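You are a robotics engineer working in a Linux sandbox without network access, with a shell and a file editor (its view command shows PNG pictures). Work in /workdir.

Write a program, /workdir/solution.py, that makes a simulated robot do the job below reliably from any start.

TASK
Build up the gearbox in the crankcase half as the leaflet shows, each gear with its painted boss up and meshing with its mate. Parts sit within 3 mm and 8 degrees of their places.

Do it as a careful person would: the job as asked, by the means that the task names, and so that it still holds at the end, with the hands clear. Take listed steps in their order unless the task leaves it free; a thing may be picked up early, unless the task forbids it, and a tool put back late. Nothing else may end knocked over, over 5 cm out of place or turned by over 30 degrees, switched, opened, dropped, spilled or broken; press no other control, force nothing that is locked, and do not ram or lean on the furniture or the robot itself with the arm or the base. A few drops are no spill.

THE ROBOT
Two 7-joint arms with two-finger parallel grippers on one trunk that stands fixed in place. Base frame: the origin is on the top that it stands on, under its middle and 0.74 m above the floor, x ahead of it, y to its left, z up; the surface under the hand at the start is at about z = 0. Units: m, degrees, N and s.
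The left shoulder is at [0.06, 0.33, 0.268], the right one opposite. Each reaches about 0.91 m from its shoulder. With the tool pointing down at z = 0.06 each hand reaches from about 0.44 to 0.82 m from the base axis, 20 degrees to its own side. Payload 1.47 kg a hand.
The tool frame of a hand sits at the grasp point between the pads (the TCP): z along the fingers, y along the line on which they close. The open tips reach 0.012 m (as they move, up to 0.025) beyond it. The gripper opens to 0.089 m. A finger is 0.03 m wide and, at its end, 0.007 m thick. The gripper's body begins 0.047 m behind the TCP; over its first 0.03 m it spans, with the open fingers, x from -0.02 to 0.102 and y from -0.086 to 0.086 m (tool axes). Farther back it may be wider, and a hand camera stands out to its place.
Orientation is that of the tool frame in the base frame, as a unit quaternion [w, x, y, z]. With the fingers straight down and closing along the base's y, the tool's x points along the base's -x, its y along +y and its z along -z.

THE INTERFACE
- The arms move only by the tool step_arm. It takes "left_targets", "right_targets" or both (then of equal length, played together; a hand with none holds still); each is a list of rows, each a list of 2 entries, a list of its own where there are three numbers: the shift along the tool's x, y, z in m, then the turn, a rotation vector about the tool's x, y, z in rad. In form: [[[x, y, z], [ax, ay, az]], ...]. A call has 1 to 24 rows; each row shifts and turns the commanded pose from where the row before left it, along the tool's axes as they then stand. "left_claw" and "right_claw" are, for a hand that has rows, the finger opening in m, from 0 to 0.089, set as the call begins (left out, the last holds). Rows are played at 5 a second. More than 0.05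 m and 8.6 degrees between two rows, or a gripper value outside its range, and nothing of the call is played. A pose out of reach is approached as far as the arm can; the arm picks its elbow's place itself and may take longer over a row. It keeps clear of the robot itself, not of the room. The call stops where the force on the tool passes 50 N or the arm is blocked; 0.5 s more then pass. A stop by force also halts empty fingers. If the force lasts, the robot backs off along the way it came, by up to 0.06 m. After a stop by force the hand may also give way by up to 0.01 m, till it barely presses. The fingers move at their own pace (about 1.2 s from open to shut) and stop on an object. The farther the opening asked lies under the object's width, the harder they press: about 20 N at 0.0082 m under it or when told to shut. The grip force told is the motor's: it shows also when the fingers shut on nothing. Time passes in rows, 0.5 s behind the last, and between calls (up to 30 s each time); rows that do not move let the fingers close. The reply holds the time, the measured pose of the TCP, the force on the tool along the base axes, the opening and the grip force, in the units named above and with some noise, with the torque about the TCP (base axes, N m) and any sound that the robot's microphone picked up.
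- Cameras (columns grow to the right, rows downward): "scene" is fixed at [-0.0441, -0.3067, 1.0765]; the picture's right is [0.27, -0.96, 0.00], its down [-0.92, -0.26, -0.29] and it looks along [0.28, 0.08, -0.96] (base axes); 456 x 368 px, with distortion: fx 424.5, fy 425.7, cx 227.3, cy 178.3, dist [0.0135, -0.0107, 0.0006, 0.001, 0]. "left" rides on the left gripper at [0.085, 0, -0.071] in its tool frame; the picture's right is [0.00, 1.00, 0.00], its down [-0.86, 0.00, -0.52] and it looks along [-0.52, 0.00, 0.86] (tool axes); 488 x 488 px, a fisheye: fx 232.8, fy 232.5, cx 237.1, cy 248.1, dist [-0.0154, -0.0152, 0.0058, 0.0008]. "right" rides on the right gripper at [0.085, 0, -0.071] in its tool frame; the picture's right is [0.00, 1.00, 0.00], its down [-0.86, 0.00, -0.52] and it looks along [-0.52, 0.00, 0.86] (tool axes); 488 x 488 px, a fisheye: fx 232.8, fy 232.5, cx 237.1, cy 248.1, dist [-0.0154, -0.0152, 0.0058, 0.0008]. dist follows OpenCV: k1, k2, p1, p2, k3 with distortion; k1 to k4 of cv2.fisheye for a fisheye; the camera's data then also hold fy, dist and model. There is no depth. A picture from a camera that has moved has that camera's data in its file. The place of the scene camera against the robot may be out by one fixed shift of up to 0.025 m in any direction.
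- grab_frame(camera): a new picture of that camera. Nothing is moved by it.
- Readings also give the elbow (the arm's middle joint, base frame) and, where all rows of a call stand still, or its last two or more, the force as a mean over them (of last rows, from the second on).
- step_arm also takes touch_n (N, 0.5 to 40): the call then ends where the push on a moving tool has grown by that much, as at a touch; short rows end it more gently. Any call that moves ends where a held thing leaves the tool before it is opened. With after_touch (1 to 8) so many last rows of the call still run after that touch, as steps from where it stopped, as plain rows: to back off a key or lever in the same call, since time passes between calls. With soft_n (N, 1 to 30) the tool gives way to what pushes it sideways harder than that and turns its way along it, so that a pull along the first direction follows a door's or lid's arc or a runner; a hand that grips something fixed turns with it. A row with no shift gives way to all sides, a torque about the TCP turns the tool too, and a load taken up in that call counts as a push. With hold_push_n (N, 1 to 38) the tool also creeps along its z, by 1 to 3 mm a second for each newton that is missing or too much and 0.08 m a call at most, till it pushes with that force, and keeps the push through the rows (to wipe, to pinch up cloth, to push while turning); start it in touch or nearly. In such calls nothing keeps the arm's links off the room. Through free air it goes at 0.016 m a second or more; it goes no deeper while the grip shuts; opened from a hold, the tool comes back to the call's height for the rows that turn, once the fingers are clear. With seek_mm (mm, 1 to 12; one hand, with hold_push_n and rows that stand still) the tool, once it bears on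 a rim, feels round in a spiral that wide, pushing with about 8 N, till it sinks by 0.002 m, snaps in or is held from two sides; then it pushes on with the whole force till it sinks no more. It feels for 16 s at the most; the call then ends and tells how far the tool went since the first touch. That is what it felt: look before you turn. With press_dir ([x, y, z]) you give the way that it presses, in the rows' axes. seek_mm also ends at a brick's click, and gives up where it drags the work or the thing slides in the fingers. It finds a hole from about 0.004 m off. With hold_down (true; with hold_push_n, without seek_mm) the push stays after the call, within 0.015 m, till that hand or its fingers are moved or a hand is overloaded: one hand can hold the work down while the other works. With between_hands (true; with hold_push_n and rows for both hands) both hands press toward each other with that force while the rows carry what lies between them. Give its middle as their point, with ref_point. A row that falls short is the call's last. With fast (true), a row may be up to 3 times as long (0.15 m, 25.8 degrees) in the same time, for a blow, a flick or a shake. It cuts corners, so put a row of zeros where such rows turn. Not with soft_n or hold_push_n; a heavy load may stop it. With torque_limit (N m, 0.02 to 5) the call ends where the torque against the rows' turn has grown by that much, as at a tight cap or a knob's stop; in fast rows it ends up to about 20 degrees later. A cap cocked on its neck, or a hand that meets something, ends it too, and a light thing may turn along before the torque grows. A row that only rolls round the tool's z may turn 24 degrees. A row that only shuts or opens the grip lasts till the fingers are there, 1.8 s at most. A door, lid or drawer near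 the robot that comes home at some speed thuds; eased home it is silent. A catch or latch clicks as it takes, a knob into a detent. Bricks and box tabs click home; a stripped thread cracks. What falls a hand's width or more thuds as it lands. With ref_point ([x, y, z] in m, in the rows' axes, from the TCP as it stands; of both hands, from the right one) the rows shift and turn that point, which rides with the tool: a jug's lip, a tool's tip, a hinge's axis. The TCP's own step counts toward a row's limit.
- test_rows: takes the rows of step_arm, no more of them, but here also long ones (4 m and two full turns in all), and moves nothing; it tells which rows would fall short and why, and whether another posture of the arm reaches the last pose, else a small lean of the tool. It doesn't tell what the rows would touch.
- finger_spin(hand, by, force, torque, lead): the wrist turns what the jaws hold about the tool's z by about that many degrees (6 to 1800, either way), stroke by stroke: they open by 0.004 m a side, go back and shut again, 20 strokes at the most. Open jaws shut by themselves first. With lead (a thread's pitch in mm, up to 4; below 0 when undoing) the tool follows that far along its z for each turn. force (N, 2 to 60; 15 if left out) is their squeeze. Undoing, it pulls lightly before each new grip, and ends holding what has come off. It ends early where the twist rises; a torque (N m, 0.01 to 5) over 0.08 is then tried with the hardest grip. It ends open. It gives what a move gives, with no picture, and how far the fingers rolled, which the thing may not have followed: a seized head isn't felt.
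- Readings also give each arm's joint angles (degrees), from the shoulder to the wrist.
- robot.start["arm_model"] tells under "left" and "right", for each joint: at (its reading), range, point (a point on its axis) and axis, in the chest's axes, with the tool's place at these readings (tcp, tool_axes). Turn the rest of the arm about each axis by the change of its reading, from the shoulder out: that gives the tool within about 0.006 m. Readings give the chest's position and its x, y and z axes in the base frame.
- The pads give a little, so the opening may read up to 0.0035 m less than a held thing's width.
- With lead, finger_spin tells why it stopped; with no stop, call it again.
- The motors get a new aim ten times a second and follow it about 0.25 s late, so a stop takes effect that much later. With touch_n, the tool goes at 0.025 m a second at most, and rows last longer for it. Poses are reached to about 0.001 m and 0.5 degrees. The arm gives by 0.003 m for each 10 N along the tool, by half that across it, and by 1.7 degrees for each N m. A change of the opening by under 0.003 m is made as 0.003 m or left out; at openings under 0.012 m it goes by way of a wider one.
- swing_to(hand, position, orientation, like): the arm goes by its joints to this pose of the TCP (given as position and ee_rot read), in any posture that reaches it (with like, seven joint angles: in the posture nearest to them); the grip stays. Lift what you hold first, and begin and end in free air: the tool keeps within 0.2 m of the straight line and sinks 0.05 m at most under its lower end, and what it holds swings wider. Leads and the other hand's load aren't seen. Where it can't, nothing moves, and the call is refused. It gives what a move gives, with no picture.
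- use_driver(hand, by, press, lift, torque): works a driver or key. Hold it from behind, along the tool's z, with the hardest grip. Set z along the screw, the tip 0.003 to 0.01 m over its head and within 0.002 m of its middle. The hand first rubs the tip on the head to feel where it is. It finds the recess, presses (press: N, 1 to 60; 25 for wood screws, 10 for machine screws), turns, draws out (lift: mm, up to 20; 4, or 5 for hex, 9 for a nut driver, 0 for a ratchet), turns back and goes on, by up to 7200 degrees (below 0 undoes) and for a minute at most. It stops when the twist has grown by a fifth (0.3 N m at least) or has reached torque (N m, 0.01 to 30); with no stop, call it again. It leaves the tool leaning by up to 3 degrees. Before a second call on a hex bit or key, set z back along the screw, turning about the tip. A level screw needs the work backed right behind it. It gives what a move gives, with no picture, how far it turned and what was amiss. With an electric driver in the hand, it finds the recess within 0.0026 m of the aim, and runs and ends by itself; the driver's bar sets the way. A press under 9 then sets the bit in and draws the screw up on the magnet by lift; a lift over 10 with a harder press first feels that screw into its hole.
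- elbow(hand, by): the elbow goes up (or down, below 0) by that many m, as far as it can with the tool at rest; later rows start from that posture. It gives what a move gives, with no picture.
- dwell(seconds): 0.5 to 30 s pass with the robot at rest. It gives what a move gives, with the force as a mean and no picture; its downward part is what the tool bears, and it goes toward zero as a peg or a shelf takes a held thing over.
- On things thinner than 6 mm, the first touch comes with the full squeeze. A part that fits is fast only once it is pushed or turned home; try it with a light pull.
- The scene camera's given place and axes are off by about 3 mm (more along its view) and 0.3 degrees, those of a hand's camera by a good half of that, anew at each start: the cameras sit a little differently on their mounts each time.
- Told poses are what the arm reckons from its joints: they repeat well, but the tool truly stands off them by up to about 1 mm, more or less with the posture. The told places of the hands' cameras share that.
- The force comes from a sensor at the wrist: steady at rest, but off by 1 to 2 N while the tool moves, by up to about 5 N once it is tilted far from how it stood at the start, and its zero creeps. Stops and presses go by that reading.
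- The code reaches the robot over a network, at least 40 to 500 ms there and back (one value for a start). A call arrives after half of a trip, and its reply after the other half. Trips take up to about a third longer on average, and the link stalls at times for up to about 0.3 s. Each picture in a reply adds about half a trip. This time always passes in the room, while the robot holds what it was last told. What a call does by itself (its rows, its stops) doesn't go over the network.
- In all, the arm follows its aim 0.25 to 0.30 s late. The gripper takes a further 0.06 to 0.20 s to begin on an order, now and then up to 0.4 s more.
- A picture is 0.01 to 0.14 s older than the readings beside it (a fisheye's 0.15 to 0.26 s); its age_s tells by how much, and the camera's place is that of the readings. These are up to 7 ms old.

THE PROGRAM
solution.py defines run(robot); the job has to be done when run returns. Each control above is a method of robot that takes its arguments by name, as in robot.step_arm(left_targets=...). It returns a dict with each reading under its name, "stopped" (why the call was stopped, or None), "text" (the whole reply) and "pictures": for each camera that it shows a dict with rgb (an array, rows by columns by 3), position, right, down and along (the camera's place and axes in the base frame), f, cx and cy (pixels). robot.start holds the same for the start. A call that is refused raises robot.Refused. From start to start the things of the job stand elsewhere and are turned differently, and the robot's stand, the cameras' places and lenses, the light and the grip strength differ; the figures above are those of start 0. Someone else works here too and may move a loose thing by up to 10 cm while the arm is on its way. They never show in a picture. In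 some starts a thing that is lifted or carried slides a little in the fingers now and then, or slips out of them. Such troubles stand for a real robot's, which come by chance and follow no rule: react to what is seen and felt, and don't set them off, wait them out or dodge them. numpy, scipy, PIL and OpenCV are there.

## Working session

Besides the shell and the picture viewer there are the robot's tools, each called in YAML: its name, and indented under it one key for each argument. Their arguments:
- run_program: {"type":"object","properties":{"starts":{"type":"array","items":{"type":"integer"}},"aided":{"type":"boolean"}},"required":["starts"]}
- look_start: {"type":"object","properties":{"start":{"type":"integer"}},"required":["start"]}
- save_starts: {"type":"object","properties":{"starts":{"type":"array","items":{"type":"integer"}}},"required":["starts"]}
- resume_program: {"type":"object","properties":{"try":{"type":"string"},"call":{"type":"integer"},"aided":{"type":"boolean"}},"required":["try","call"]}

Start 0 reads:
time_s: 0.0
left_position: [0.3895, -0.0432, 0.3083]
left_ee_rot: [0.0, 0.0, 1.0, 0.0]
left_contact_force: [0.0, 0.0, 0.0]
left_moment: [0.0, 0.0, 0.0]
left_finger_gap: 0.0888
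left_finger_force: 0.1
left_joint angles: [44.4, 3.6, 4.4, 99.5, -0.3, 77.0, -131.2]
left_elbow: [0.1079, 0.2779, 0.5571]
right_position: [0.385, -0.4952, 0.3253]
right_ee_rot: [0.0, 0.0, 1.0, 0.0]
right_contact_force: [0.0, 0.0, 0.0]
right_moment: [0.0, 0.0, 0.0]
right_finger_gap: 0.0888
right_finger_force: 0.0
right_joint angles: [-62.3, -25.9, 28.1, 122.6, 12.0, 80.8, 141.4]
right_elbow: [0.042, -0.242, 0.552]
chest position: [-0.0, 0.0001, 0.2681]
chest axes: [[1.0, 0.0, 0.0], [0.0, 1.0, 0.0], [0.0, 0.0, 1.0]]
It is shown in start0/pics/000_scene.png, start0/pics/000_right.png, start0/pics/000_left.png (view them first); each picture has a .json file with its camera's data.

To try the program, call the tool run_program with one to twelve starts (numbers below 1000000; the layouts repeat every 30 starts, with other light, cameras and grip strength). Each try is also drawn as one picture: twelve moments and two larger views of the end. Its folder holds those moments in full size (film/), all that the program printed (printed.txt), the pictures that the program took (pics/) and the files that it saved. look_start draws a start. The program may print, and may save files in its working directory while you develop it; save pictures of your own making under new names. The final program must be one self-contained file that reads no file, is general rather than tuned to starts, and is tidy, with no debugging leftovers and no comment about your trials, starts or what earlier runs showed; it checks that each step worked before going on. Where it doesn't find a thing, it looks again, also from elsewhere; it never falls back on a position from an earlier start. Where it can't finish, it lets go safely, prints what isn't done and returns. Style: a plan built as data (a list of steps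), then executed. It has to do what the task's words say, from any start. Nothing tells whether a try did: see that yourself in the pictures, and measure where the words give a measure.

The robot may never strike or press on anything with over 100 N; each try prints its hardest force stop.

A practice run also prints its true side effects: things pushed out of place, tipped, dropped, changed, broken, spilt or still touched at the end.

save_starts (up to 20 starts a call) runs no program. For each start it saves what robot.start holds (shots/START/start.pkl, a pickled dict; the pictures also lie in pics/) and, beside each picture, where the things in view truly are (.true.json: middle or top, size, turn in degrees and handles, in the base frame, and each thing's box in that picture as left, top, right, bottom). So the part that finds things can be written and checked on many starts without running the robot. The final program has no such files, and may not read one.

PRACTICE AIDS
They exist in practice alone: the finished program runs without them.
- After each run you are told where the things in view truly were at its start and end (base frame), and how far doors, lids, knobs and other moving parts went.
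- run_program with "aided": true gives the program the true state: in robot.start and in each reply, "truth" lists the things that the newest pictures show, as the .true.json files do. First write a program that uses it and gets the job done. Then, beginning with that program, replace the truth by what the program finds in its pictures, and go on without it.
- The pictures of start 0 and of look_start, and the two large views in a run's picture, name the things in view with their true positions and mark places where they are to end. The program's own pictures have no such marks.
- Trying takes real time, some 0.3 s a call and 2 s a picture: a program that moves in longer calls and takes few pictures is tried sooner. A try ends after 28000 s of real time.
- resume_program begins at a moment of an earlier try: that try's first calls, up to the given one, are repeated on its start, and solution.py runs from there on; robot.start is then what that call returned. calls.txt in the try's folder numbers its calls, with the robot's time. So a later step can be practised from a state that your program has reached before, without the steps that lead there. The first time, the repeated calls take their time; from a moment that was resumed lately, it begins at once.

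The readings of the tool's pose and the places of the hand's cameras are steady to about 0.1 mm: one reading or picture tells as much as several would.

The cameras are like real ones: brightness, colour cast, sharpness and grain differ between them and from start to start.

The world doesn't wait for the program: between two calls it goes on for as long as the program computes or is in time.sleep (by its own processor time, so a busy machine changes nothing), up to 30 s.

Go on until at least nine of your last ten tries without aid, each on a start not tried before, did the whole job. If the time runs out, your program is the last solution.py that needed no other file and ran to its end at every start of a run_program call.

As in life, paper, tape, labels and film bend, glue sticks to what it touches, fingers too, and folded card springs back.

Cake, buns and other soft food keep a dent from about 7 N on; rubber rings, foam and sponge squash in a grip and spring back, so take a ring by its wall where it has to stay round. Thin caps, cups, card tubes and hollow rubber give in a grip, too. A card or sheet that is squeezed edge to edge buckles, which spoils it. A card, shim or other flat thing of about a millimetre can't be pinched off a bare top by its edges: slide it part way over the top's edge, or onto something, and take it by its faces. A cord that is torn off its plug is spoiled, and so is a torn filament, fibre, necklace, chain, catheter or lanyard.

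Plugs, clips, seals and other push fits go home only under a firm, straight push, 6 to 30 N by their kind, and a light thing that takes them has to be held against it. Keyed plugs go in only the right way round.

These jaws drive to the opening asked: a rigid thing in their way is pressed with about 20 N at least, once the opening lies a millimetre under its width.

```bash
cd /workdir; ls -laR . | head -50; for f in start0/pics/*.json; do echo $f; cat $f; echo; done; nproc; free -g; python3 -V; pip list 2>/dev/null
```

```text
.:
total 16
drwxr-xr-x  4 agent agent 4096 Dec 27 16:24 .
drwxr-xr-x 22 root  root  4096 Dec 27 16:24 ..
drwxr-xr-x  2 agent agent 4096 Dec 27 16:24 pics
drwxr-xr-x  3 agent agent 4096 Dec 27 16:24 start0

./pics:
total 8
drwxr-xr-x 2 agent agent 4096 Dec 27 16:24 .
drwxr-xr-x 4 agent agent 4096 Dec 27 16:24 ..

./start0:
total 12
drwxr-xr-x 3 agent agent 4096 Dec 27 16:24 .
drwxr-xr-x 4 agent agent 4096 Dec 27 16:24 ..
drwxr-xr-x 2 agent agent 4096 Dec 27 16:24 pics

./start0/pics:
total 940
drwxr-xr-x 2 agent agent   4096 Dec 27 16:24 .
drwxr-xr-x 3 agent agent   4096 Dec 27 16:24 ..
-rw-r--r-- 1 agent agent    274 Jan  1  1970 000_left.json
-rw-r--r-- 1 agent agent 353722 Jan  1  1970 000_left.png
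-rw-r--r-- 1 agent agent    273 Jan  1  1970 000_right.json
-rw-r--r-- 1 agent agent 326781 Jan  1  1970 000_right.png
-rw-r--r-- 1 agent agent    275 Jan  1  1970 000_scene.json
-rw-r--r-- 1 agent agent 257376 Jan  1  1970 000_scene.png
start0/pics/000_left.json
{"position": [0.3047, -0.0443, 0.3785], "right": [0.0003, 1.0, -0.0006], "down": [0.8559, 0.0001, 0.5171], "along": [0.5171, -0.0006, -0.8559], "f": 232.8, "cx": 237.1, "cy": 248.1, "fy": 232.5, "dist": [-0.0154, -0.0152, 0.0058, 0.0008], "model": "fisheye", "age_s": 0.186}
start0/pics/000_right.json
{"position": [0.3012, -0.4942, 0.3957], "right": [0.0012, 1.0, -0.0009], "down": [0.8556, -0.0006, 0.5176], "along": [0.5176, -0.0014, -0.8556], "f": 232.8, "cx": 237.1, "cy": 248.1, "fy": 232.5, "dist": [-0.0154, -0.0152, 0.0058, 0.0008], "model": "fisheye", "age_s": 0.2}
start0/pics/000_scene.json
{"position": [-0.0441, -0.3067, 1.0765], "right": [0.2694, -0.963, 0.0], "down": [-0.9225, -0.2581, -0.2869], "along": [0.2763, 0.0773, -0.958], "f": 424.5, "cx": 227.3, "cy": 178.3, "fy": 425.7, "dist": [0.0135, -0.0107, 0.0006, 0.001, 0], "model": "radial", "age_s": 0.041}
2
               total        used        free      shared  buff/cache   available
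Mem:               3           0           3           0           0           3
Swap:              0           0           0
Python 3.13.15
```

View /workdir/start0/pics/000_scene.png

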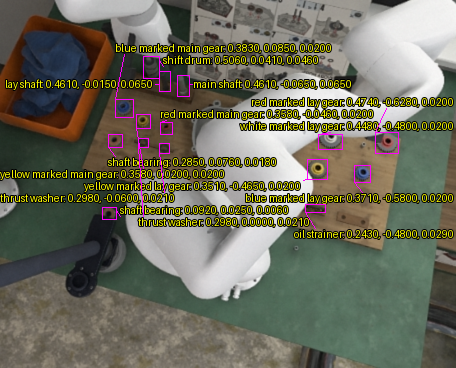

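View /workdir/start0/pics/000_right.png

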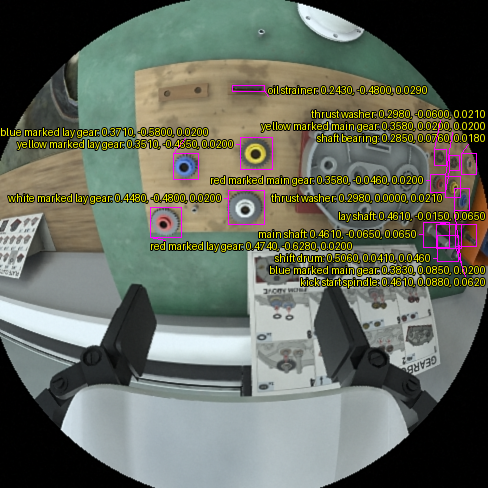

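View /workdir/start0/pics/000_left.png

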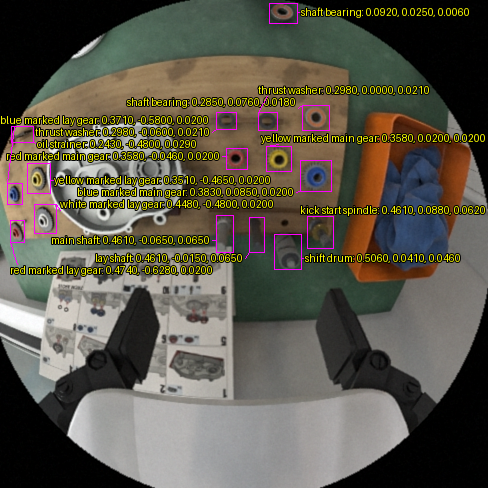

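save_starts:
  starts: [0,1,2,3,4,5,6,7,8,9,10,11,12,13,14,15,16,17,18,19]

```text
shots/0: start.pkl, pics/000_scene.true.json, pics/000_right.true.json, pics/000_left.true.json
shots/1: start.pkl, pics/000_scene.true.json, pics/000_right.true.json, pics/000_left.true.json
shots/2: start.pkl, pics/000_scene.true.json, pics/000_right.true.json, pics/000_left.true.json
shots/3: start.pkl, pics/000_scene.true.json, pics/000_right.true.json, pics/000_left.true.json
shots/4: start.pkl, pics/000_scene.true.json, pics/000_right.true.json, pics/000_left.true.json
shots/5: start.pkl, pics/000_scene.true.json, pics/000_right.true.json, pics/000_left.true.json
shots/6: start.pkl, pics/000_scene.true.json, pics/000_right.true.json, pics/000_left.true.json
shots/7: start.pkl, pics/000_scene.true.json, pics/000_right.true.json, pics/000_left.true.json
shots/8: start.pkl, pics/000_scene.true.json, pics/000_right.true.json, pics/000_left.true.json
shots/9: start.pkl, pics/000_scene.true.json, pics/000_right.true.json, pics/000_left.true.json
shots/10: start.pkl, pics/000_scene.true.json, pics/000_right.true.json, pics/000_left.true.json
shots/11: start.pkl, pics/000_scene.true.json, pics/000_right.true.json, pics/000_left.true.json
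shots/12: start.pkl, pics/000_scene.true.json, pics/000_right.true.json, pics/000_left.true.json
shots/13: start.pkl, pics/000_scene.true.json, pics/000_right.true.json, pics/000_left.true.json
shots/14: start.pkl, pics/000_scene.true.json, pics/000_right.true.json, pics/000_left.true.json
shots/15: start.pkl, pics/000_scene.true.json, pics/000_right.true.json, pics/000_left.true.json
shots/16: start.pkl, pics/000_scene.true.json, pics/000_right.true.json, pics/000_left.true.json
shots/17: start.pkl, pics/000_scene.true.json, pics/000_right.true.json, pics/000_left.true.json
shots/18: start.pkl, pics/000_scene.true.json, pics/000_right.true.json, pics/000_left.true.json
shots/19: start.pkl, pics/000_scene.true.json, pics/000_right.true.json, pics/000_left.true.json
```

look_start:
  start: 1

```text
time_s: 0.0
left_position: [0.3899, 0.0361, 0.3199]
left_ee_rot: [0.0, 0.001, 1.0, 0.0]
left_contact_force: [0.0, 0.0, 0.0]
left_moment: [0.0, 0.0, 0.0]
left_finger_gap: 0.0888
left_finger_force: 0.1
left_joint angles: [32.5, -7.4, 8.5, 109.8, 1.1, 77.5, -139.3]
left_elbow: [0.0669, 0.3159, 0.5651]
right_position: [0.374, -0.2726, 0.3468]
right_ee_rot: [0.0, 0.0, 1.0, 0.0]
right_contact_force: [0.0, 0.0, 0.0]
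right_moment: [0.0, 0.0, 0.0]
right_finger_gap: 0.0888
right_finger_force: 0.1
right_joint angles: [72.8, -46.0, -39.7, 123.9, -27.4, 94.1, -139.3]
right_elbow: [0.0379, -0.5141, 0.5011]
chest position: [-0.0002, 0.0001, 0.2679]
chest axes: [[1.0, -0.0004, 0.0], [0.0004, 1.0, 0.0], [0.0, 0.0, 1.0]]
pictures: runs/002_start1/pics/000_scene.png, runs/002_start1/pics/000_right.png, runs/002_start1/pics/000_left.png
```

```bash
cd /workdir; ls -R shots/0 runs; cat shots/0/pics/000_scene.true.json; echo; cat shots/0/pics/000_left.true.json; echo; cat shots/0/pics/000_right.true.json; python3 -c "
import pickle
d=pickle.load(open('shots/0/start.pkl','rb'))
for k,v in d.items():
    if k=='pictures':
        for c,p in v.items(): print(c,{a:(b if a!='rgb' else b.shape) for a,b in p.items()})
    else: print(k,':',v)
import numpy,scipy,cv2,PIL;print(numpy.__version__,scipy.__version__,cv2.__version__,PIL.__version__)
"; python3 -c "import matplotlib"; python3 -c "import torch"; python3 -c "import sklearn"; which gcc g++ cc
```

```text
runs:
002_start1

runs/002_start1:
pics

runs/002_start1/pics:
000_left.json
000_left.png
000_right.json
000_right.png
000_scene.json
000_scene.png

shots/0:
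pics
start.pkl

shots/0/pics:
000_left.json
000_left.png
000_left.true.json
000_right.json
000_right.png
000_right.true.json
000_scene.json
000_scene.png
000_scene.true.json
{"time_s": 0.0, "things": [{"name": "shaft bearing", "centre": [0.092, 0.025, 0.006], "size": [0.035, 0.035, 0.011], "yaw": 144.0, "tilt": 0, "foot_top_z": [0.0, 0.011], "box": [102, 207, 116, 219]}, {"name": "shaft bearing", "centre": [0.285, 0.076, 0.018], "size": [0.035, 0.035, 0.011], "yaw": 180.0, "tilt": 0, "foot_top_z": [0.012, 0.023], "box": [108, 134, 122, 147]}, {"name": "main shaft", "centre": [0.461, -0.065, 0.065], "size": [0.028, 0.027, 0.103], "yaw": -90.0, "tilt": 0, "foot_top_z": [0.013, 0.116], "box": [177, 75, 189, 96]}, {"name": "lay shaft", "centre": [0.461, -0.015, 0.065], "size": [0.02, 0.02, 0.103], "yaw": -90.0, "tilt": 0, "foot_top_z": [0.013, 0.116], "box": [159, 71, 170, 91]}, {"name": "white marked lay gear", "centre": [0.448, -0.48, 0.02], "size": [0.063, 0.062, 0.016], "yaw": -90.0, "tilt": 0, "foot_top_z": [0.012, 0.028], "box": [318, 134, 342, 149]}, {"name": "red marked main gear", "centre": [0.358, -0.046, 0.02], "size": [0.033, 0.033, 0.016], "yaw": -101.0, "tilt": 0, "foot_top_z": [0.012, 0.028], "box": [160, 122, 172, 134]}, {"name": "red marked lay gear", "centre": [0.474, -0.628, 0.02], "size": [0.057, 0.057, 0.016], "yaw": -25.0, "tilt": 0, "foot_top_z": [0.012, 0.028], "box": [375, 132, 398, 153]}, {"name": "yellow marked main gear", "centre": [0.358, 0.02, 0.02], "size": [0.038, 0.038, 0.016], "yaw": -75.0, "tilt": 0, "foot_top_z": [0.012, 0.028], "box": [136, 114, 150, 128]}, {"name": "yellow marked lay gear", "centre": [0.351, -0.465, 0.02], "size": [0.052, 0.052, 0.016], "yaw": -173.0, "tilt": 0, "foot_top_z": [0.012, 0.028], "box": [307, 159, 327, 179]},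 {"name": "blue marked main gear", "centre": [0.383, 0.085, 0.02], "size": [0.049, 0.048, 0.016], "yaw": -90.0, "tilt": 0, "foot_top_z": [0.012, 0.028], "box": [115, 99, 133, 117]}, {"name": "blue marked lay gear", "centre": [0.371, -0.58, 0.02], "size": [0.042, 0.041, 0.016], "yaw": -105.0, "tilt": 0, "foot_top_z": [0.012, 0.028], "box": [354, 165, 370, 182]}, {"name": "thrust washer", "centre": [0.298, -0.06, 0.021], "size": [0.027, 0.027, 0.002], "yaw": -90.0, "tilt": 0, "foot_top_z": [0.02, 0.022], "box": [159, 143, 169, 153]}, {"name": "thrust washer", "centre": [0.298, 0.0, 0.021], "size": [0.027, 0.027, 0.002], "yaw": -90.0, "tilt": 0, "foot_top_z": [0.02, 0.022], "box": [138, 138, 148, 147]}, {"name": "shift drum", "centre": [0.506, 0.041, 0.046], "size": [0.034, 0.034, 0.092], "yaw": -178.0, "tilt": 0, "foot_top_z": [0.0, 0.092], "box": [143, 56, 159, 78]}, {"name": "kick start spindle", "centre": [0.461, 0.088, 0.062], "size": [0.028, 0.028, 0.088], "yaw": -90.0, "tilt": 0, "foot_top_z": [0.018, 0.106]}, {"name": "oil strainer", "centre": [0.243, -0.48, 0.029], "size": [0.044, 0.005, 0.034], "yaw": -90.0, "tilt": 0, "foot_top_z": [0.012, 0.046], "box": [305, 204, 325, 212]}]}
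{"time_s": 0.0, "things": [{"name": "shaft bearing", "centre": [0.092, 0.025, 0.006], "size": [0.035, 0.035, 0.011], "yaw": 144.0, "tilt": 0, "foot_top_z": [0.0, 0.011], "box": [269, 3, 297, 23]}, {"name": "shaft bearing", "centre": [0.285, 0.076, 0.018], "size": [0.035, 0.035, 0.011], "yaw": 180.0, "tilt": 0, "foot_top_z": [0.012, 0.023], "box": [302, 105, 329, 130]}, {"name": "main shaft", "centre": [0.461, -0.065, 0.065], "size": [0.028, 0.027, 0.103], "yaw": -90.0, "tilt": 0, "foot_top_z": [0.013, 0.116], "box": [216, 215, 233, 252]}, {"name": "lay shaft", "centre": [0.461, -0.015, 0.065], "size": [0.02, 0.02, 0.103], "yaw": -90.0, "tilt": 0, "foot_top_z": [0.013, 0.116], "box": [249, 217, 264, 252]}, {"name": "white marked lay gear", "centre": [0.448, -0.48, 0.02], "size": [0.063, 0.062, 0.016], "yaw": -90.0, "tilt": 0, "foot_top_z": [0.012, 0.028], "box": [34, 204, 56, 233]}, {"name": "red marked main gear", "centre": [0.358, -0.046, 0.02], "size": [0.033, 0.033, 0.016], "yaw": -101.0, "tilt": 0, "foot_top_z": [0.012, 0.028], "box": [226, 148, 247, 169]}, {"name": "red marked lay gear", "centre": [0.474, -0.628, 0.02], "size": [0.057, 0.057, 0.016], "yaw": -25.0, "tilt": 0, "foot_top_z": [0.012, 0.028], "box": [10, 220, 24, 242]}, {"name": "yellow marked main gear", "centre": [0.358, 0.02, 0.02], "size": [0.038, 0.038, 0.016], "yaw": -75.0, "tilt": 0, "foot_top_z": [0.012, 0.028], "box": [266, 146, 291, 171]}, {"name": "yellow marked lay gear", "centre": [0.351, -0.465, 0.02], "size": [0.052, 0.052, 0.016], "yaw": -173.0, "tilt": 0, "foot_top_z": [0.012, 0.028], "box": [27, 163, 50, 193]}, {"name": "blue marked main gear", "centre": [0.383, 0.085, 0.02], "size": [0.049, 0.048, 0.016], "yaw": -90.0, "tilt": 0, "foot_top_z": [0.012, 0.028], "box": [300, 160, 331, 191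]}, {"name": "blue marked lay gear", "centre": [0.371, -0.58, 0.02], "size": [0.042, 0.041, 0.016], "yaw": -105.0, "tilt": 0, "foot_top_z": [0.012, 0.028], "box": [7, 183, 22, 204]}, {"name": "thrust washer", "centre": [0.298, -0.06, 0.021], "size": [0.027, 0.027, 0.002], "yaw": -90.0, "tilt": 0, "foot_top_z": [0.02, 0.022], "box": [216, 112, 236, 129]}, {"name": "thrust washer", "centre": [0.298, 0.0, 0.021], "size": [0.027, 0.027, 0.002], "yaw": -90.0, "tilt": 0, "foot_top_z": [0.02, 0.022], "box": [258, 112, 277, 130]}, {"name": "shift drum", "centre": [0.506, 0.041, 0.046], "size": [0.034, 0.034, 0.092], "yaw": -178.0, "tilt": 0, "foot_top_z": [0.0, 0.092], "box": [274, 234, 301, 269]}, {"name": "kick start spindle", "centre": [0.461, 0.088, 0.062], "size": [0.028, 0.028, 0.088], "yaw": -90.0, "tilt": 0, "foot_top_z": [0.018, 0.106], "box": [307, 216, 333, 248]}, {"name": "oil strainer", "centre": [0.243, -0.48, 0.029], "size": [0.044, 0.005, 0.034], "yaw": -90.0, "tilt": 0, "foot_top_z": [0.012, 0.046], "box": [11, 126, 33, 142]}]}
{"time_s": 0.0, "things": [{"name": "shaft bearing", "centre": [0.092, 0.025, 0.006], "size": [0.035, 0.035, 0.011], "yaw": 144.0, "tilt": 0, "foot_top_z": [0.0, 0.011]}, {"name": "shaft bearing", "centre": [0.285, 0.076, 0.018], "size": [0.035, 0.035, 0.011], "yaw": 180.0, "tilt": 0, "foot_top_z": [0.012, 0.023], "box": [461, 153, 476, 174]}, {"name": "main shaft", "centre": [0.461, -0.065, 0.065], "size": [0.028, 0.027, 0.103], "yaw": -90.0, "tilt": 0, "foot_top_z": [0.013, 0.116], "box": [423, 222, 449, 247]}, {"name": "lay shaft", "centre": [0.461, -0.015, 0.065], "size": [0.02, 0.02, 0.103], "yaw": -90.0, "tilt": 0, "foot_top_z": [0.013, 0.116], "box": [436, 224, 461, 248]}, {"name": "white marked lay gear", "centre": [0.448, -0.48,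 0.02], "size": [0.063, 0.062, 0.016], "yaw": -90.0, "tilt": 0, "foot_top_z": [0.012, 0.028], "box": [228, 190, 264, 224]}, {"name": "red marked main gear", "centre": [0.358, -0.046, 0.02], "size": [0.033, 0.033, 0.016], "yaw": -101.0, "tilt": 0, "foot_top_z": [0.012, 0.028], "box": [430, 174, 445, 192]}, {"name": "red marked lay gear", "centre": [0.474, -0.628, 0.02], "size": [0.057, 0.057, 0.016], "yaw": -25.0, "tilt": 0, "foot_top_z": [0.012, 0.028], "box": [150, 207, 181, 237]}, {"name": "yellow marked main gear", "centre": [0.358, 0.02, 0.02], "size": [0.038, 0.038, 0.016], "yaw": -75.0, "tilt": 0, "foot_top_z": [0.012, 0.028], "box": [445, 176, 460, 197]}, {"name": "yellow marked lay gear", "centre": [0.351, -0.465, 0.02], "size": [0.052, 0.052, 0.016], "yaw": -173.0, "tilt": 0, "foot_top_z": [0.012, 0.028], "box": [240, 137, 272, 169]}, {"name": "blue marked main gear", "centre": [0.383, 0.085, 0.02], "size": [0.049, 0.048, 0.016], "yaw": -90.0, "tilt": 0, "foot_top_z": [0.012, 0.028], "box": [454, 188, 469, 210]}, {"name": "blue marked lay gear", "centre": [0.371, -0.58, 0.02], "size": [0.042, 0.041, 0.016], "yaw": -105.0, "tilt": 0, "foot_top_z": [0.012, 0.028], "box": [173, 153, 198, 179]}, {"name": "thrust washer", "centre": [0.298, -0.06, 0.021], "size": [0.027, 0.027, 0.002], "yaw": -90.0, "tilt": 0, "foot_top_z": [0.02, 0.022], "box": [434, 149, 446, 165]}, {"name": "thrust washer", "centre": [0.298, 0.0, 0.021], "size": [0.027, 0.027, 0.002], "yaw": -90.0, "tilt": 0, "foot_top_z": [0.02, 0.022], "box": [449, 155, 459, 170]}, {"name": "shift drum", "centre": [0.506, 0.041, 0.046], "size": [0.034, 0.034, 0.092], "yaw": -178.0, "tilt": 0, "foot_top_z": [0.0, 0.092], "box": [437, 235, 458, 261]}, {"name": "kick start spindle", "centre": [0.461, 0.088, 0.062],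 "size": [0.028, 0.028, 0.088], "yaw": -90.0, "tilt": 0, "foot_top_z": [0.018, 0.106], "box": [455, 224, 476, 246]}, {"name": "oil strainer", "centre": [0.243, -0.48, 0.029], "size": [0.044, 0.005, 0.034], "yaw": -90.0, "tilt": 0, "foot_top_z": [0.012, 0.046], "box": [232, 85, 264, 91]}]}stopped : None
text : time_s: 0.0
left_position: [0.3895, -0.0432, 0.3083]
left_ee_rot: [0.0, 0.0, 1.0, 0.0]
left_contact_force: [0.0, 0.0, 0.0]
left_moment: [0.0, 0.0, 0.0]
left_finger_gap: 0.0888
left_finger_force: 0.1
left_joint angles: [44.4, 3.6, 4.4, 99.5, -0.3, 77.0, -131.2]
left_elbow: [0.1079, 0.2779, 0.5571]
right_position: [0.385, -0.4952, 0.3253]
right_ee_rot: [0.0, 0.0, 1.0, 0.0]
right_contact_force: [0.0, 0.0, 0.0]
right_moment: [0.0, 0.0, 0.0]
right_finger_gap: 0.0888
right_finger_force: 0.0
right_joint angles: [-62.3, -25.9, 28.1, 122.6, 12.0, 80.8, 141.4]
right_elbow: [0.042, -0.242, 0.552]
chest position: [-0.0, 0.0001, 0.2681]
chest axes: [[1.0, 0.0, 0.0], [0.0, 1.0, 0.0], [0.0, 0.0, 1.0]]
time_s : 0.0
left_position : [0.3895, -0.0432, 0.3083]
left_ee_rot : [0.0, 0.0, 1.0, 0.0]
left_contact_force : [0.0, 0.0, 0.0]
left_moment : [0.0, 0.0, 0.0]
left_finger_gap : 0.0888
left_finger_force : 0.1
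left_joint angles : [44.4, 3.6, 4.4, 99.5, -0.3, 77.0, -131.2]
left_elbow : [0.1079, 0.2779, 0.5571]
right_position : [0.385, -0.4952, 0.3253]
right_ee_rot : [0.0, 0.0, 1.0, 0.0]
right_contact_force : [0.0, 0.0, 0.0]
right_moment : [0.0, 0.0, 0.0]
right_finger_gap : 0.0888
right_finger_force : 0.0
right_joint angles : [-62.3, -25.9, 28.1, 122.6, 12.0, 80.8, 141.4]
right_elbow : [0.042, -0.242, 0.552]
chest position : [-0.0, 0.0001, 0.2681]
chest axes : [[1.0, 0.0, 0.0], [0.0, 1.0, 0.0], [0.0, 0.0, 1.0]]
scene {'position': array([-0.0441, -0.3067,  1.0765]), 'right': array([ 0.2694, -0.963 ,  0.    ]), 'down': array([-0.9225, -0.2581, -0.2869]), 'along': array([ 0.2763,  0.0773, -0.958 ]), 'f': 424.5, 'cx': 227.3, 'cy': 178.3, 'fy': 425.7, 'dist': array([ 0.0135, -0.0107,  0.0006,  0.001 ,  0.    ]), 'model': 'radial', 'age_s': 0.041, 'rgb': (368, 456, 3)}
right {'position': array([ 0.3012, -0.4942,  0.3957]), 'right': array([ 1.2e-03,  1.0e+00, -9.0e-04]), 'down': array([ 8.556e-01, -6.000e-04,  5.176e-01]), 'along': array([ 0.5176, -0.0014, -0.8556]), 'f': 232.8, 'cx': 237.1, 'cy': 248.1, 'fy': 232.5, 'dist': array([-0.0154, -0.0152,  0.0058,  0.0008]), 'model': 'fisheye', 'age_s': 0.2, 'rgb': (488, 488, 3)}
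left {'position': array([ 0.3047, -0.0443,  0.3785]), 'right': array([ 3.e-04,  1.e+00, -6.e-04]), 'down': array([8.559e-01, 1.000e-04, 5.171e-01]), 'along': array([ 5.171e-01, -6.000e-04, -8.559e-01]), 'f': 232.8, 'cx': 237.1, 'cy': 248.1, 'fy': 232.5, 'dist': array([-0.0154, -0.0152,  0.0058,  0.0008]), 'model': 'fisheye', 'age_s': 0.186, 'rgb': (488, 488, 3)}
arm_model : {'left': {'at': [44.38, 3.59, 4.36, 99.49, -0.28, 76.96, -131.17], 'range': [[-175.0, 175.0], [-116.0, 118.0], [-175.0, 175.0], [-3.0, 181.0], [-175.0, 175.0], [-95.0, 178.0], [-175.0, 175.0]], 'point': [[0.06, 0.33, 0.0], [0.06, 0.33, 0.0], [0.0731, 0.3172, 0.2925], [0.1077, 0.2778, 0.2892], [0.3393, 0.0139, 0.2872], [0.3393, 0.0139, 0.2872], [0.3893, -0.0433, 0.1902]], 'axis': [[0.0, 0.0, -1.0], [0.6994, 0.7148, 0.0], [-0.0447, 0.0438, -0.998], [0.7516, 0.6597, -0.0048], [-0.6418, 0.7328, 0.2262], [0.7523, 0.6588, 0.0], [0.0003, -0.0004, 1.0]], 'slides': [False, False, False, False, False, False, False], 'tcp': [0.3893, -0.0432, 0.0404], 'tool_axes': [[-1.0, -0.0008, 0.0003], [-0.0008, 1.0, 0.0004], [-0.0003, 0.0004, -1.0]]}, 'right': {'at': [-62.33, -25.89, 28.1, 122.56, 12.03, 80.83, 141.39], 'range': [[-175.0, 175.0], [-116.0, 118.0], [-175.0, 175.0], [-3.0, 181.0], [-175.0, 175.0], [-95.0, 178.0], [-175.0, 175.0]], 'point': [[0.06, -0.33, 0.0], [0.06, -0.33, 0.0], [0.0006, -0.2167, 0.2636], [0.0418, -0.2421, 0.2839], [0.3256, -0.4481, 0.304], [0.3256, -0.4481, 0.304], [0.3849, -0.4955, 0.207]], 'axis': [[0.0, 0.0, 1.0], [0.8856, 0.4644, 0.0], [-0.2028, 0.3867, 0.8996], [0.5844, 0.785, -0.2057], [0.7714, -0.6161, -0.1595], [0.6241, 0.7814, 0.0001], [0.0, 0.0002, -1.0]], 'slides': [False, False, False, False, False, False, False], 'tcp': [0.3849, -0.4954, 0.0572], 'tool_axes': [[-1.0, 0.0001, 0.0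], [0.0001, 1.0, 0.0002], [0.0, 0.0002, -1.0]]}}
2.3.5 1.16.1 4.12.0 12.3.0Traceback (most recent call last):
  File "<string>", line 1, in <module>
    import matplotlib
ModuleNotFoundError: No module named 'matplotlib'
Traceback (most recent call last):
  File "<string>", line 1, in <module>
    import torch
ModuleNotFoundError: No module named 'torch'
Traceback (most recent call last):
  File "<string>", line 1, in <module>
    import sklearn
ModuleNotFoundError: No module named 'sklearn'
which: no gcc in (/usr/local/sbin:/usr/local/bin:/usr/sbin:/usr/bin:/sbin:/bin)
which: no g++ in (/usr/local/sbin:/usr/local/bin:/usr/sbin:/usr/bin:/sbin:/bin)
which: no cc in (/usr/local/sbin:/usr/local/bin:/usr/sbin:/usr/bin:/sbin:/bin)
```

View /workdir/runs/002_start1/pics/000_scene.png

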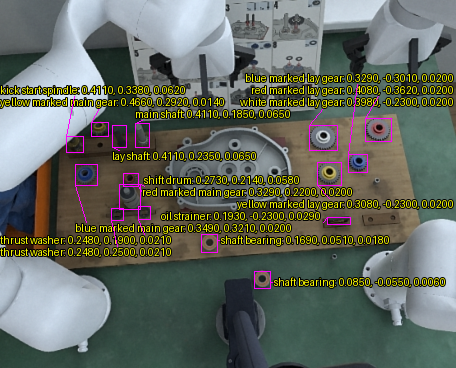

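View /workdir/runs/002_start1/pics/000_right.png

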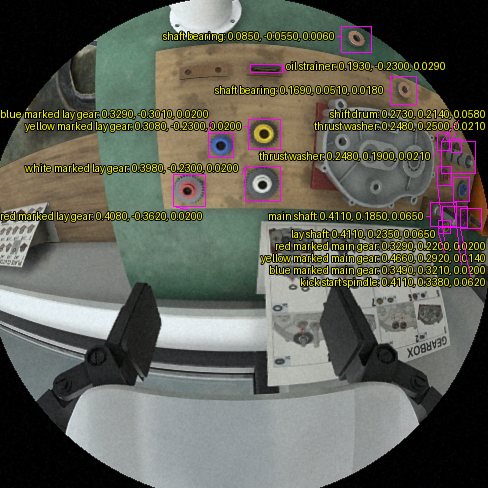

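```bash
cd /workdir; mkdir -p v; cat > mont.py <<'E'
import sys
from PIL import Image
def mont(files,out,cols,scale=1.0,crop=None):
    ims=[Image.open(f).convert('RGB') for f in files]
    if crop: ims=[i.crop(crop) for i in ims]
    ims=[i.resize((int(i.width*scale),int(i.height*scale)),Image.LANCZOS) for i in ims]
    w=max(i.width for i in ims);h=max(i.height for i in ims)
    rows=(len(ims)+cols-1)//cols
    M=Image.new('RGB',(w*cols,h*rows))
    for k,i in enumerate(ims): M.paste(i,((k%cols)*w,(k//cols)*h))
    M.save(out)
if __name__=='__main__':
    mont(sys.argv[4:],sys.argv[1],int(sys.argv[2]),float(sys.argv[3]))
E
python3 mont.py v/a.png 4 1.0 $(for i in 0 1 2 3 4 5 6 7 8 9 10 11; do echo shots/$i/pics/000_scene.png; done)
python3 - <<'E'
import json,glob
for s in range(20):
    T={}
    for c in ['scene','left','right']:
        for t in json.load(open(f'/workdir/shots/{s}/pics/000_{c}.true.json'))['things']:
            T[(t['name'],tuple(t['centre']))]=t
    print('start',s,len(T))
    if s<6:
      for t in T.values(): print('   ',t['name'],t['centre'],t['size'],t['yaw'],t['tilt'],t['foot_top_z'],{k:v for k,v in t.items() if k not in ('name','centre','size','yaw','tilt','foot_top_z','box')})
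E
```

```text
start 0 16
    shaft bearing [0.092, 0.025, 0.006] [0.035, 0.035, 0.011] 144.0 0 [0.0, 0.011] {}
    shaft bearing [0.285, 0.076, 0.018] [0.035, 0.035, 0.011] 180.0 0 [0.012, 0.023] {}
    main shaft [0.461, -0.065, 0.065] [0.028, 0.027, 0.103] -90.0 0 [0.013, 0.116] {}
    lay shaft [0.461, -0.015, 0.065] [0.02, 0.02, 0.103] -90.0 0 [0.013, 0.116] {}
    white marked lay gear [0.448, -0.48, 0.02] [0.063, 0.062, 0.016] -90.0 0 [0.012, 0.028] {}
    red marked main gear [0.358, -0.046, 0.02] [0.033, 0.033, 0.016] -101.0 0 [0.012, 0.028] {}
    red marked lay gear [0.474, -0.628, 0.02] [0.057, 0.057, 0.016] -25.0 0 [0.012, 0.028] {}
    yellow marked main gear [0.358, 0.02, 0.02] [0.038, 0.038, 0.016] -75.0 0 [0.012, 0.028] {}
    yellow marked lay gear [0.351, -0.465, 0.02] [0.052, 0.052, 0.016] -173.0 0 [0.012, 0.028] {}
    blue marked main gear [0.383, 0.085, 0.02] [0.049, 0.048, 0.016] -90.0 0 [0.012, 0.028] {}
    blue marked lay gear [0.371, -0.58, 0.02] [0.042, 0.041, 0.016] -105.0 0 [0.012, 0.028] {}
    thrust washer [0.298, -0.06, 0.021] [0.027, 0.027, 0.002] -90.0 0 [0.02, 0.022] {}
    thrust washer [0.298, 0.0, 0.021] [0.027, 0.027, 0.002] -90.0 0 [0.02, 0.022] {}
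    shift drum [0.506, 0.041, 0.046] [0.034, 0.034, 0.092] -178.0 0 [0.0, 0.092] {}
    kick start spindle [0.461, 0.088, 0.062] [0.028, 0.028, 0.088] -90.0 0 [0.018, 0.106] {}
    oil strainer [0.243, -0.48, 0.029] [0.044, 0.005, 0.034] -90.0 0 [0.012, 0.046] {}
start 1 16
    shaft bearing [0.085, -0.055, 0.006] [0.035, 0.035, 0.011] 118.0 0 [0.0, 0.011] {}
    shaft bearing [0.169, 0.051, 0.018] [0.035, 0.035, 0.011] 86.0 0 [0.012, 0.023] {}
    main shaft [0.411, 0.185, 0.065] [0.028, 0.027, 0.103] -90.0 0 [0.013, 0.116] {}
    lay shaft [0.411, 0.235, 0.065] [0.02, 0.02, 0.103] -90.0 0 [0.013, 0.116] {}
    white marked lay gear [0.398, -0.23, 0.02] [0.063, 0.062, 0.016] -90.0 0 [0.012, 0.028] {}
    red marked main gear [0.329, 0.22, 0.02] [0.033, 0.033, 0.016] 177.0 0 [0.012, 0.028] {}
    red marked lay gear [0.408, -0.362, 0.02] [0.057, 0.057, 0.016] 116.0 0 [0.012, 0.028] {}
    yellow marked main gear [0.466, 0.292, 0.014] [0.038, 0.038, 0.016] 160.0 20 [-0.002, 0.03] {}
    yellow marked lay gear [0.308, -0.23, 0.02] [0.052, 0.052, 0.016] -90.0 0 [0.012, 0.028] {}
    blue marked main gear [0.349, 0.321, 0.02] [0.049, 0.048, 0.016] -4.0 0 [0.012, 0.028] {}
    blue marked lay gear [0.329, -0.301, 0.02] [0.042, 0.041, 0.016] -172.0 0 [0.012, 0.028] {}
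    thrust washer [0.248, 0.19, 0.021] [0.027, 0.027, 0.002] -90.0 0 [0.02, 0.022] {}
    thrust washer [0.248, 0.25, 0.021] [0.027, 0.027, 0.002] -90.0 0 [0.02, 0.022] {}
    shift drum [0.273, 0.214, 0.058] [0.034, 0.034, 0.092] 41.0 0 [0.012, 0.104] {}
    kick start spindle [0.411, 0.338, 0.062] [0.028, 0.028, 0.088] -90.0 0 [0.018, 0.106] {}
    oil strainer [0.193, -0.23, 0.029] [0.044, 0.005, 0.034] -90.0 0 [0.012, 0.046] {}
start 2 16
    shaft bearing [0.196, -0.018, 0.018] [0.035, 0.035, 0.011] 24.0 0 [0.012, 0.023] {}
    shaft bearing [0.241, 0.333, 0.018] [0.035, 0.035, 0.011] 20.0 0 [0.012, 0.023] {}
    main shaft [0.398, 0.381, 0.064] [0.028, 0.027, 0.103] 65.0 0 [0.012, 0.115] {}
    lay shaft [0.462, 0.285, 0.065] [0.02, 0.02, 0.103] -90.0 0 [0.013, 0.116] {}
    white marked lay gear [0.446, -0.159, 0.02] [0.063, 0.062, 0.016] -30.0 0 [0.012, 0.028] {}
    red marked main gear [0.425, 0.22, 0.02] [0.033, 0.033, 0.016] 89.0 0 [0.012, 0.028] {}
    red marked lay gear [0.511, -0.303, 0.016] [0.057, 0.057, 0.016] 118.0 18 [-0.003, 0.036] {}
    yellow marked main gear [0.379, 0.305, 0.02] [0.038, 0.038, 0.016] -80.0 0 [0.012, 0.028] {}
    yellow marked lay gear [0.347, -0.186, 0.02] [0.052, 0.052, 0.016] -147.0 0 [0.012, 0.028] {}
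    blue marked main gear [0.311, 0.394, 0.02] [0.049, 0.048, 0.016] -20.0 0 [0.012, 0.028] {}
    blue marked lay gear [0.414, -0.306, 0.02] [0.042, 0.041, 0.016] 168.0 0 [0.012, 0.028] {}
    thrust washer [0.298, 0.24, 0.021] [0.027, 0.027, 0.002] -90.0 0 [0.02, 0.022] {}
    thrust washer [0.298, 0.3, 0.021] [0.027, 0.027, 0.002] -90.0 0 [0.02, 0.022] {}
    shift drum [0.321, 0.246, 0.058] [0.034, 0.034, 0.092] 86.0 0 [0.012, 0.104] {}
    kick start spindle [0.389, 0.362, 0.026] [0.028, 0.028, 0.088] -108.0 90 [0.009, 0.042] {}
    oil strainer [0.243, -0.18, 0.029] [0.044, 0.005, 0.034] -90.0 0 [0.012, 0.046] {}
start 3 16
    shaft bearing [0.09, 0.003, 0.006] [0.035, 0.035, 0.011] -155.0 0 [0.0, 0.011] {}
    shaft bearing [0.162, -0.014, 0.018] [0.035, 0.035, 0.011] 85.0 0 [0.012, 0.023] {}
    main shaft [0.446, 0.349, 0.064] [0.028, 0.027, 0.103] 27.0 0 [0.012, 0.115] {}
    lay shaft [0.411, 0.235, 0.065] [0.02, 0.02, 0.103] -90.0 0 [0.013, 0.116] {}
    white marked lay gear [0.398, -0.23, 0.02] [0.063, 0.062, 0.016] -90.0 0 [0.012, 0.028] {}
    red marked main gear [0.467, 0.292, 0.008] [0.033, 0.033, 0.016] -89.0 0 [0.0, 0.016] {}
    red marked lay gear [0.443, -0.323, 0.02] [0.057, 0.057, 0.016] 117.0 0 [0.012, 0.028] {}
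    yellow marked main gear [0.345, 0.327, 0.02] [0.038, 0.038, 0.016] -27.0 0 [0.012, 0.028] {}
    yellow marked lay gear [0.308, -0.23, 0.02] [0.052, 0.052, 0.016] -90.0 0 [0.012, 0.028] {}
    blue marked main gear [0.254, 0.347, 0.02] [0.049, 0.048, 0.016] -107.0 0 [0.012, 0.028] {}
    blue marked lay gear [0.288, -0.348, 0.02] [0.042, 0.041, 0.016] 76.0 0 [0.012, 0.028] {}
    thrust washer [0.248, 0.19, 0.021] [0.027, 0.027, 0.002] -90.0 0 [0.02, 0.022] {}
    thrust washer [0.248, 0.25, 0.021] [0.027, 0.027, 0.002] -90.0 0 [0.02, 0.022] {}
    shift drum [0.298, 0.208, 0.058] [0.034, 0.034, 0.092] 36.0 0 [0.012, 0.104] {}
    kick start spindle [0.285, 0.283, 0.056] [0.028, 0.028, 0.088] -21.0 0 [0.012, 0.1] {}
    oil strainer [0.193, -0.23, 0.029] [0.044, 0.005, 0.034] -90.0 0 [0.012, 0.046] {}
start 4 16
    shaft bearing [0.166, 0.019, 0.018] [0.035, 0.035, 0.011] -53.0 0 [0.012, 0.023] {}
    shaft bearing [0.247, 0.333, 0.018] [0.035, 0.035, 0.011] 20.0 0 [0.012, 0.023] {}
    main shaft [0.461, 0.28, 0.052] [0.028, 0.027, 0.103] 126.0 0 [0.0, 0.103] {}
    lay shaft [0.411, 0.185, 0.065] [0.02, 0.02, 0.103] -90.0 0 [0.013, 0.116] {}
    white marked lay gear [0.398, -0.28, 0.02] [0.063, 0.062, 0.016] -90.0 0 [0.012, 0.028] {}
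    red marked main gear [0.373, 0.147, 0.02] [0.033, 0.033, 0.016] 167.0 0 [0.012, 0.028] {}
    red marked lay gear [0.441, -0.406, 0.02] [0.057, 0.057, 0.016] -98.0 0 [0.012, 0.028] {}
    yellow marked main gear [0.333, 0.21, 0.02] [0.038, 0.038, 0.016] -89.0 0 [0.012, 0.028] {}
    yellow marked lay gear [0.308, -0.28, 0.02] [0.052, 0.052, 0.016] -90.0 0 [0.012, 0.028] {}
    blue marked main gear [0.333, 0.285, 0.02] [0.049, 0.048, 0.016] -90.0 0 [0.012, 0.028] {}
    blue marked lay gear [0.308, -0.375, 0.02] [0.042, 0.041, 0.016] -90.0 0 [0.012, 0.028] {}
    thrust washer [0.248, 0.14, 0.021] [0.027, 0.027, 0.002] -90.0 0 [0.02, 0.022] {}
    thrust washer [0.248, 0.201, 0.021] [0.027, 0.027, 0.002] -91.0 0 [0.02, 0.022] {}
    shift drum [0.321, 0.177, 0.029] [0.034, 0.034, 0.092] 82.0 90 [0.006, 0.052] {}
    kick start spindle [0.411, 0.288, 0.062] [0.028, 0.028, 0.088] -90.0 0 [0.018, 0.106] {}
    oil strainer [0.193, -0.28, 0.029] [0.044, 0.005, 0.034] -90.0 0 [0.012, 0.046] {}
start 5 16
    shaft bearing [0.141, 0.199, 0.018] [0.035, 0.035, 0.011] 85.0 0 [0.012, 0.023] {}
    shaft bearing [0.163, 0.487, 0.018] [0.035, 0.035, 0.011] 2.0 0 [0.012, 0.023] {}
    main shaft [0.439, 0.44, 0.064] [0.028, 0.027, 0.103] 24.0 0 [0.012, 0.115] {}
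    lay shaft [0.412, 0.385, 0.065] [0.02, 0.02, 0.103] -90.0 0 [0.013, 0.116] {}
    white marked lay gear [0.398, -0.08, 0.02] [0.063, 0.062, 0.016] -90.0 0 [0.012, 0.028] {}
    red marked main gear [0.333, 0.335, 0.02] [0.033, 0.033, 0.016] -90.0 0 [0.012, 0.028] {}
    red marked lay gear [0.46, -0.192, 0.017] [0.057, 0.057, 0.016] 26.0 18 [-0.003, 0.036] {}
    yellow marked main gear [0.352, 0.419, 0.02] [0.038, 0.038, 0.016] -128.0 0 [0.012, 0.028] {}
    yellow marked lay gear [0.317, -0.102, 0.02] [0.052, 0.052, 0.016] 59.0 0 [0.012, 0.028] {}
    blue marked main gear [0.358, 0.504, 0.02] [0.049, 0.048, 0.016] -178.0 0 [0.012, 0.028] {}
    blue marked lay gear [0.304, -0.196, 0.02] [0.042, 0.041, 0.016] -177.0 0 [0.012, 0.028] {}
    thrust washer [0.248, 0.34, 0.021] [0.027, 0.027, 0.002] -90.0 0 [0.02, 0.022] {}
    thrust washer [0.248, 0.4, 0.021] [0.027, 0.027, 0.002] -90.0 0 [0.02, 0.022] {}
    shift drum [0.251, 0.469, 0.058] [0.034, 0.034, 0.092] -147.0 0 [0.012, 0.104] {}
    kick start spindle [0.283, 0.349, 0.056] [0.028, 0.028, 0.088] 62.0 0 [0.012, 0.1] {}
    oil strainer [0.193, -0.08, 0.029] [0.044, 0.005, 0.034] -90.0 0 [0.012, 0.046] {}
start 6 16
start 7 16
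start 8 16
start 9 16
start 10 16
start 11 16
start 12 16
start 13 16
start 14 16
start 15 16
start 16 16
start 17 16
start 18 16
start 19 16
```

View /workdir/v/a.png

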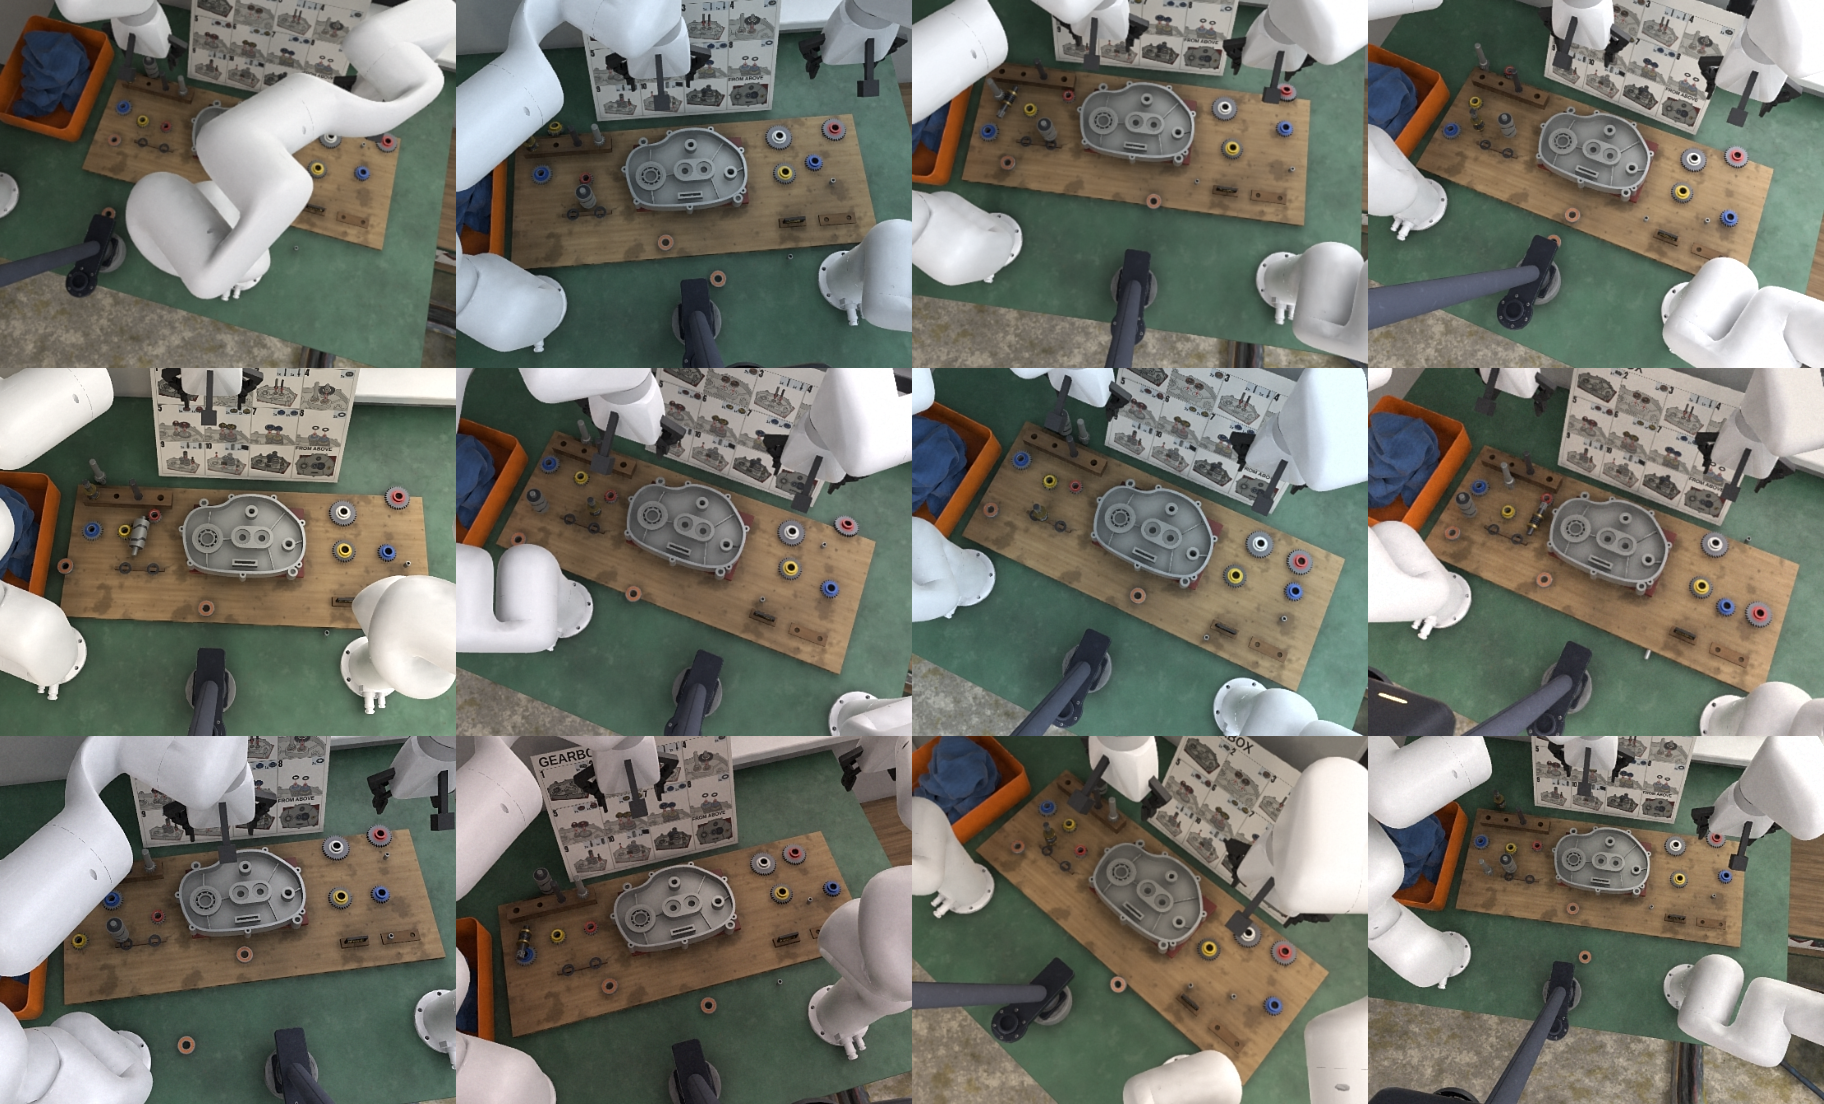

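save_starts:
  starts: [20,21,22,23,24,25,26,27,28,29]

```text
shots/20: start.pkl, pics/000_scene.true.json, pics/000_right.true.json, pics/000_left.true.json
shots/21: start.pkl, pics/000_scene.true.json, pics/000_right.true.json, pics/000_left.true.json
shots/22: start.pkl, pics/000_scene.true.json, pics/000_right.true.json, pics/000_left.true.json
shots/23: start.pkl, pics/000_scene.true.json, pics/000_right.true.json, pics/000_left.true.json
shots/24: start.pkl, pics/000_scene.true.json, pics/000_right.true.json, pics/000_left.true.json
shots/25: start.pkl, pics/000_scene.true.json, pics/000_right.true.json, pics/000_left.true.json
shots/26: start.pkl, pics/000_scene.true.json, pics/000_right.true.json, pics/000_left.true.json
shots/27: start.pkl, pics/000_scene.true.json, pics/000_right.true.json, pics/000_left.true.json
shots/28: start.pkl, pics/000_scene.true.json, pics/000_right.true.json, pics/000_left.true.json
shots/29: start.pkl, pics/000_scene.true.json, pics/000_right.true.json, pics/000_left.true.json
```

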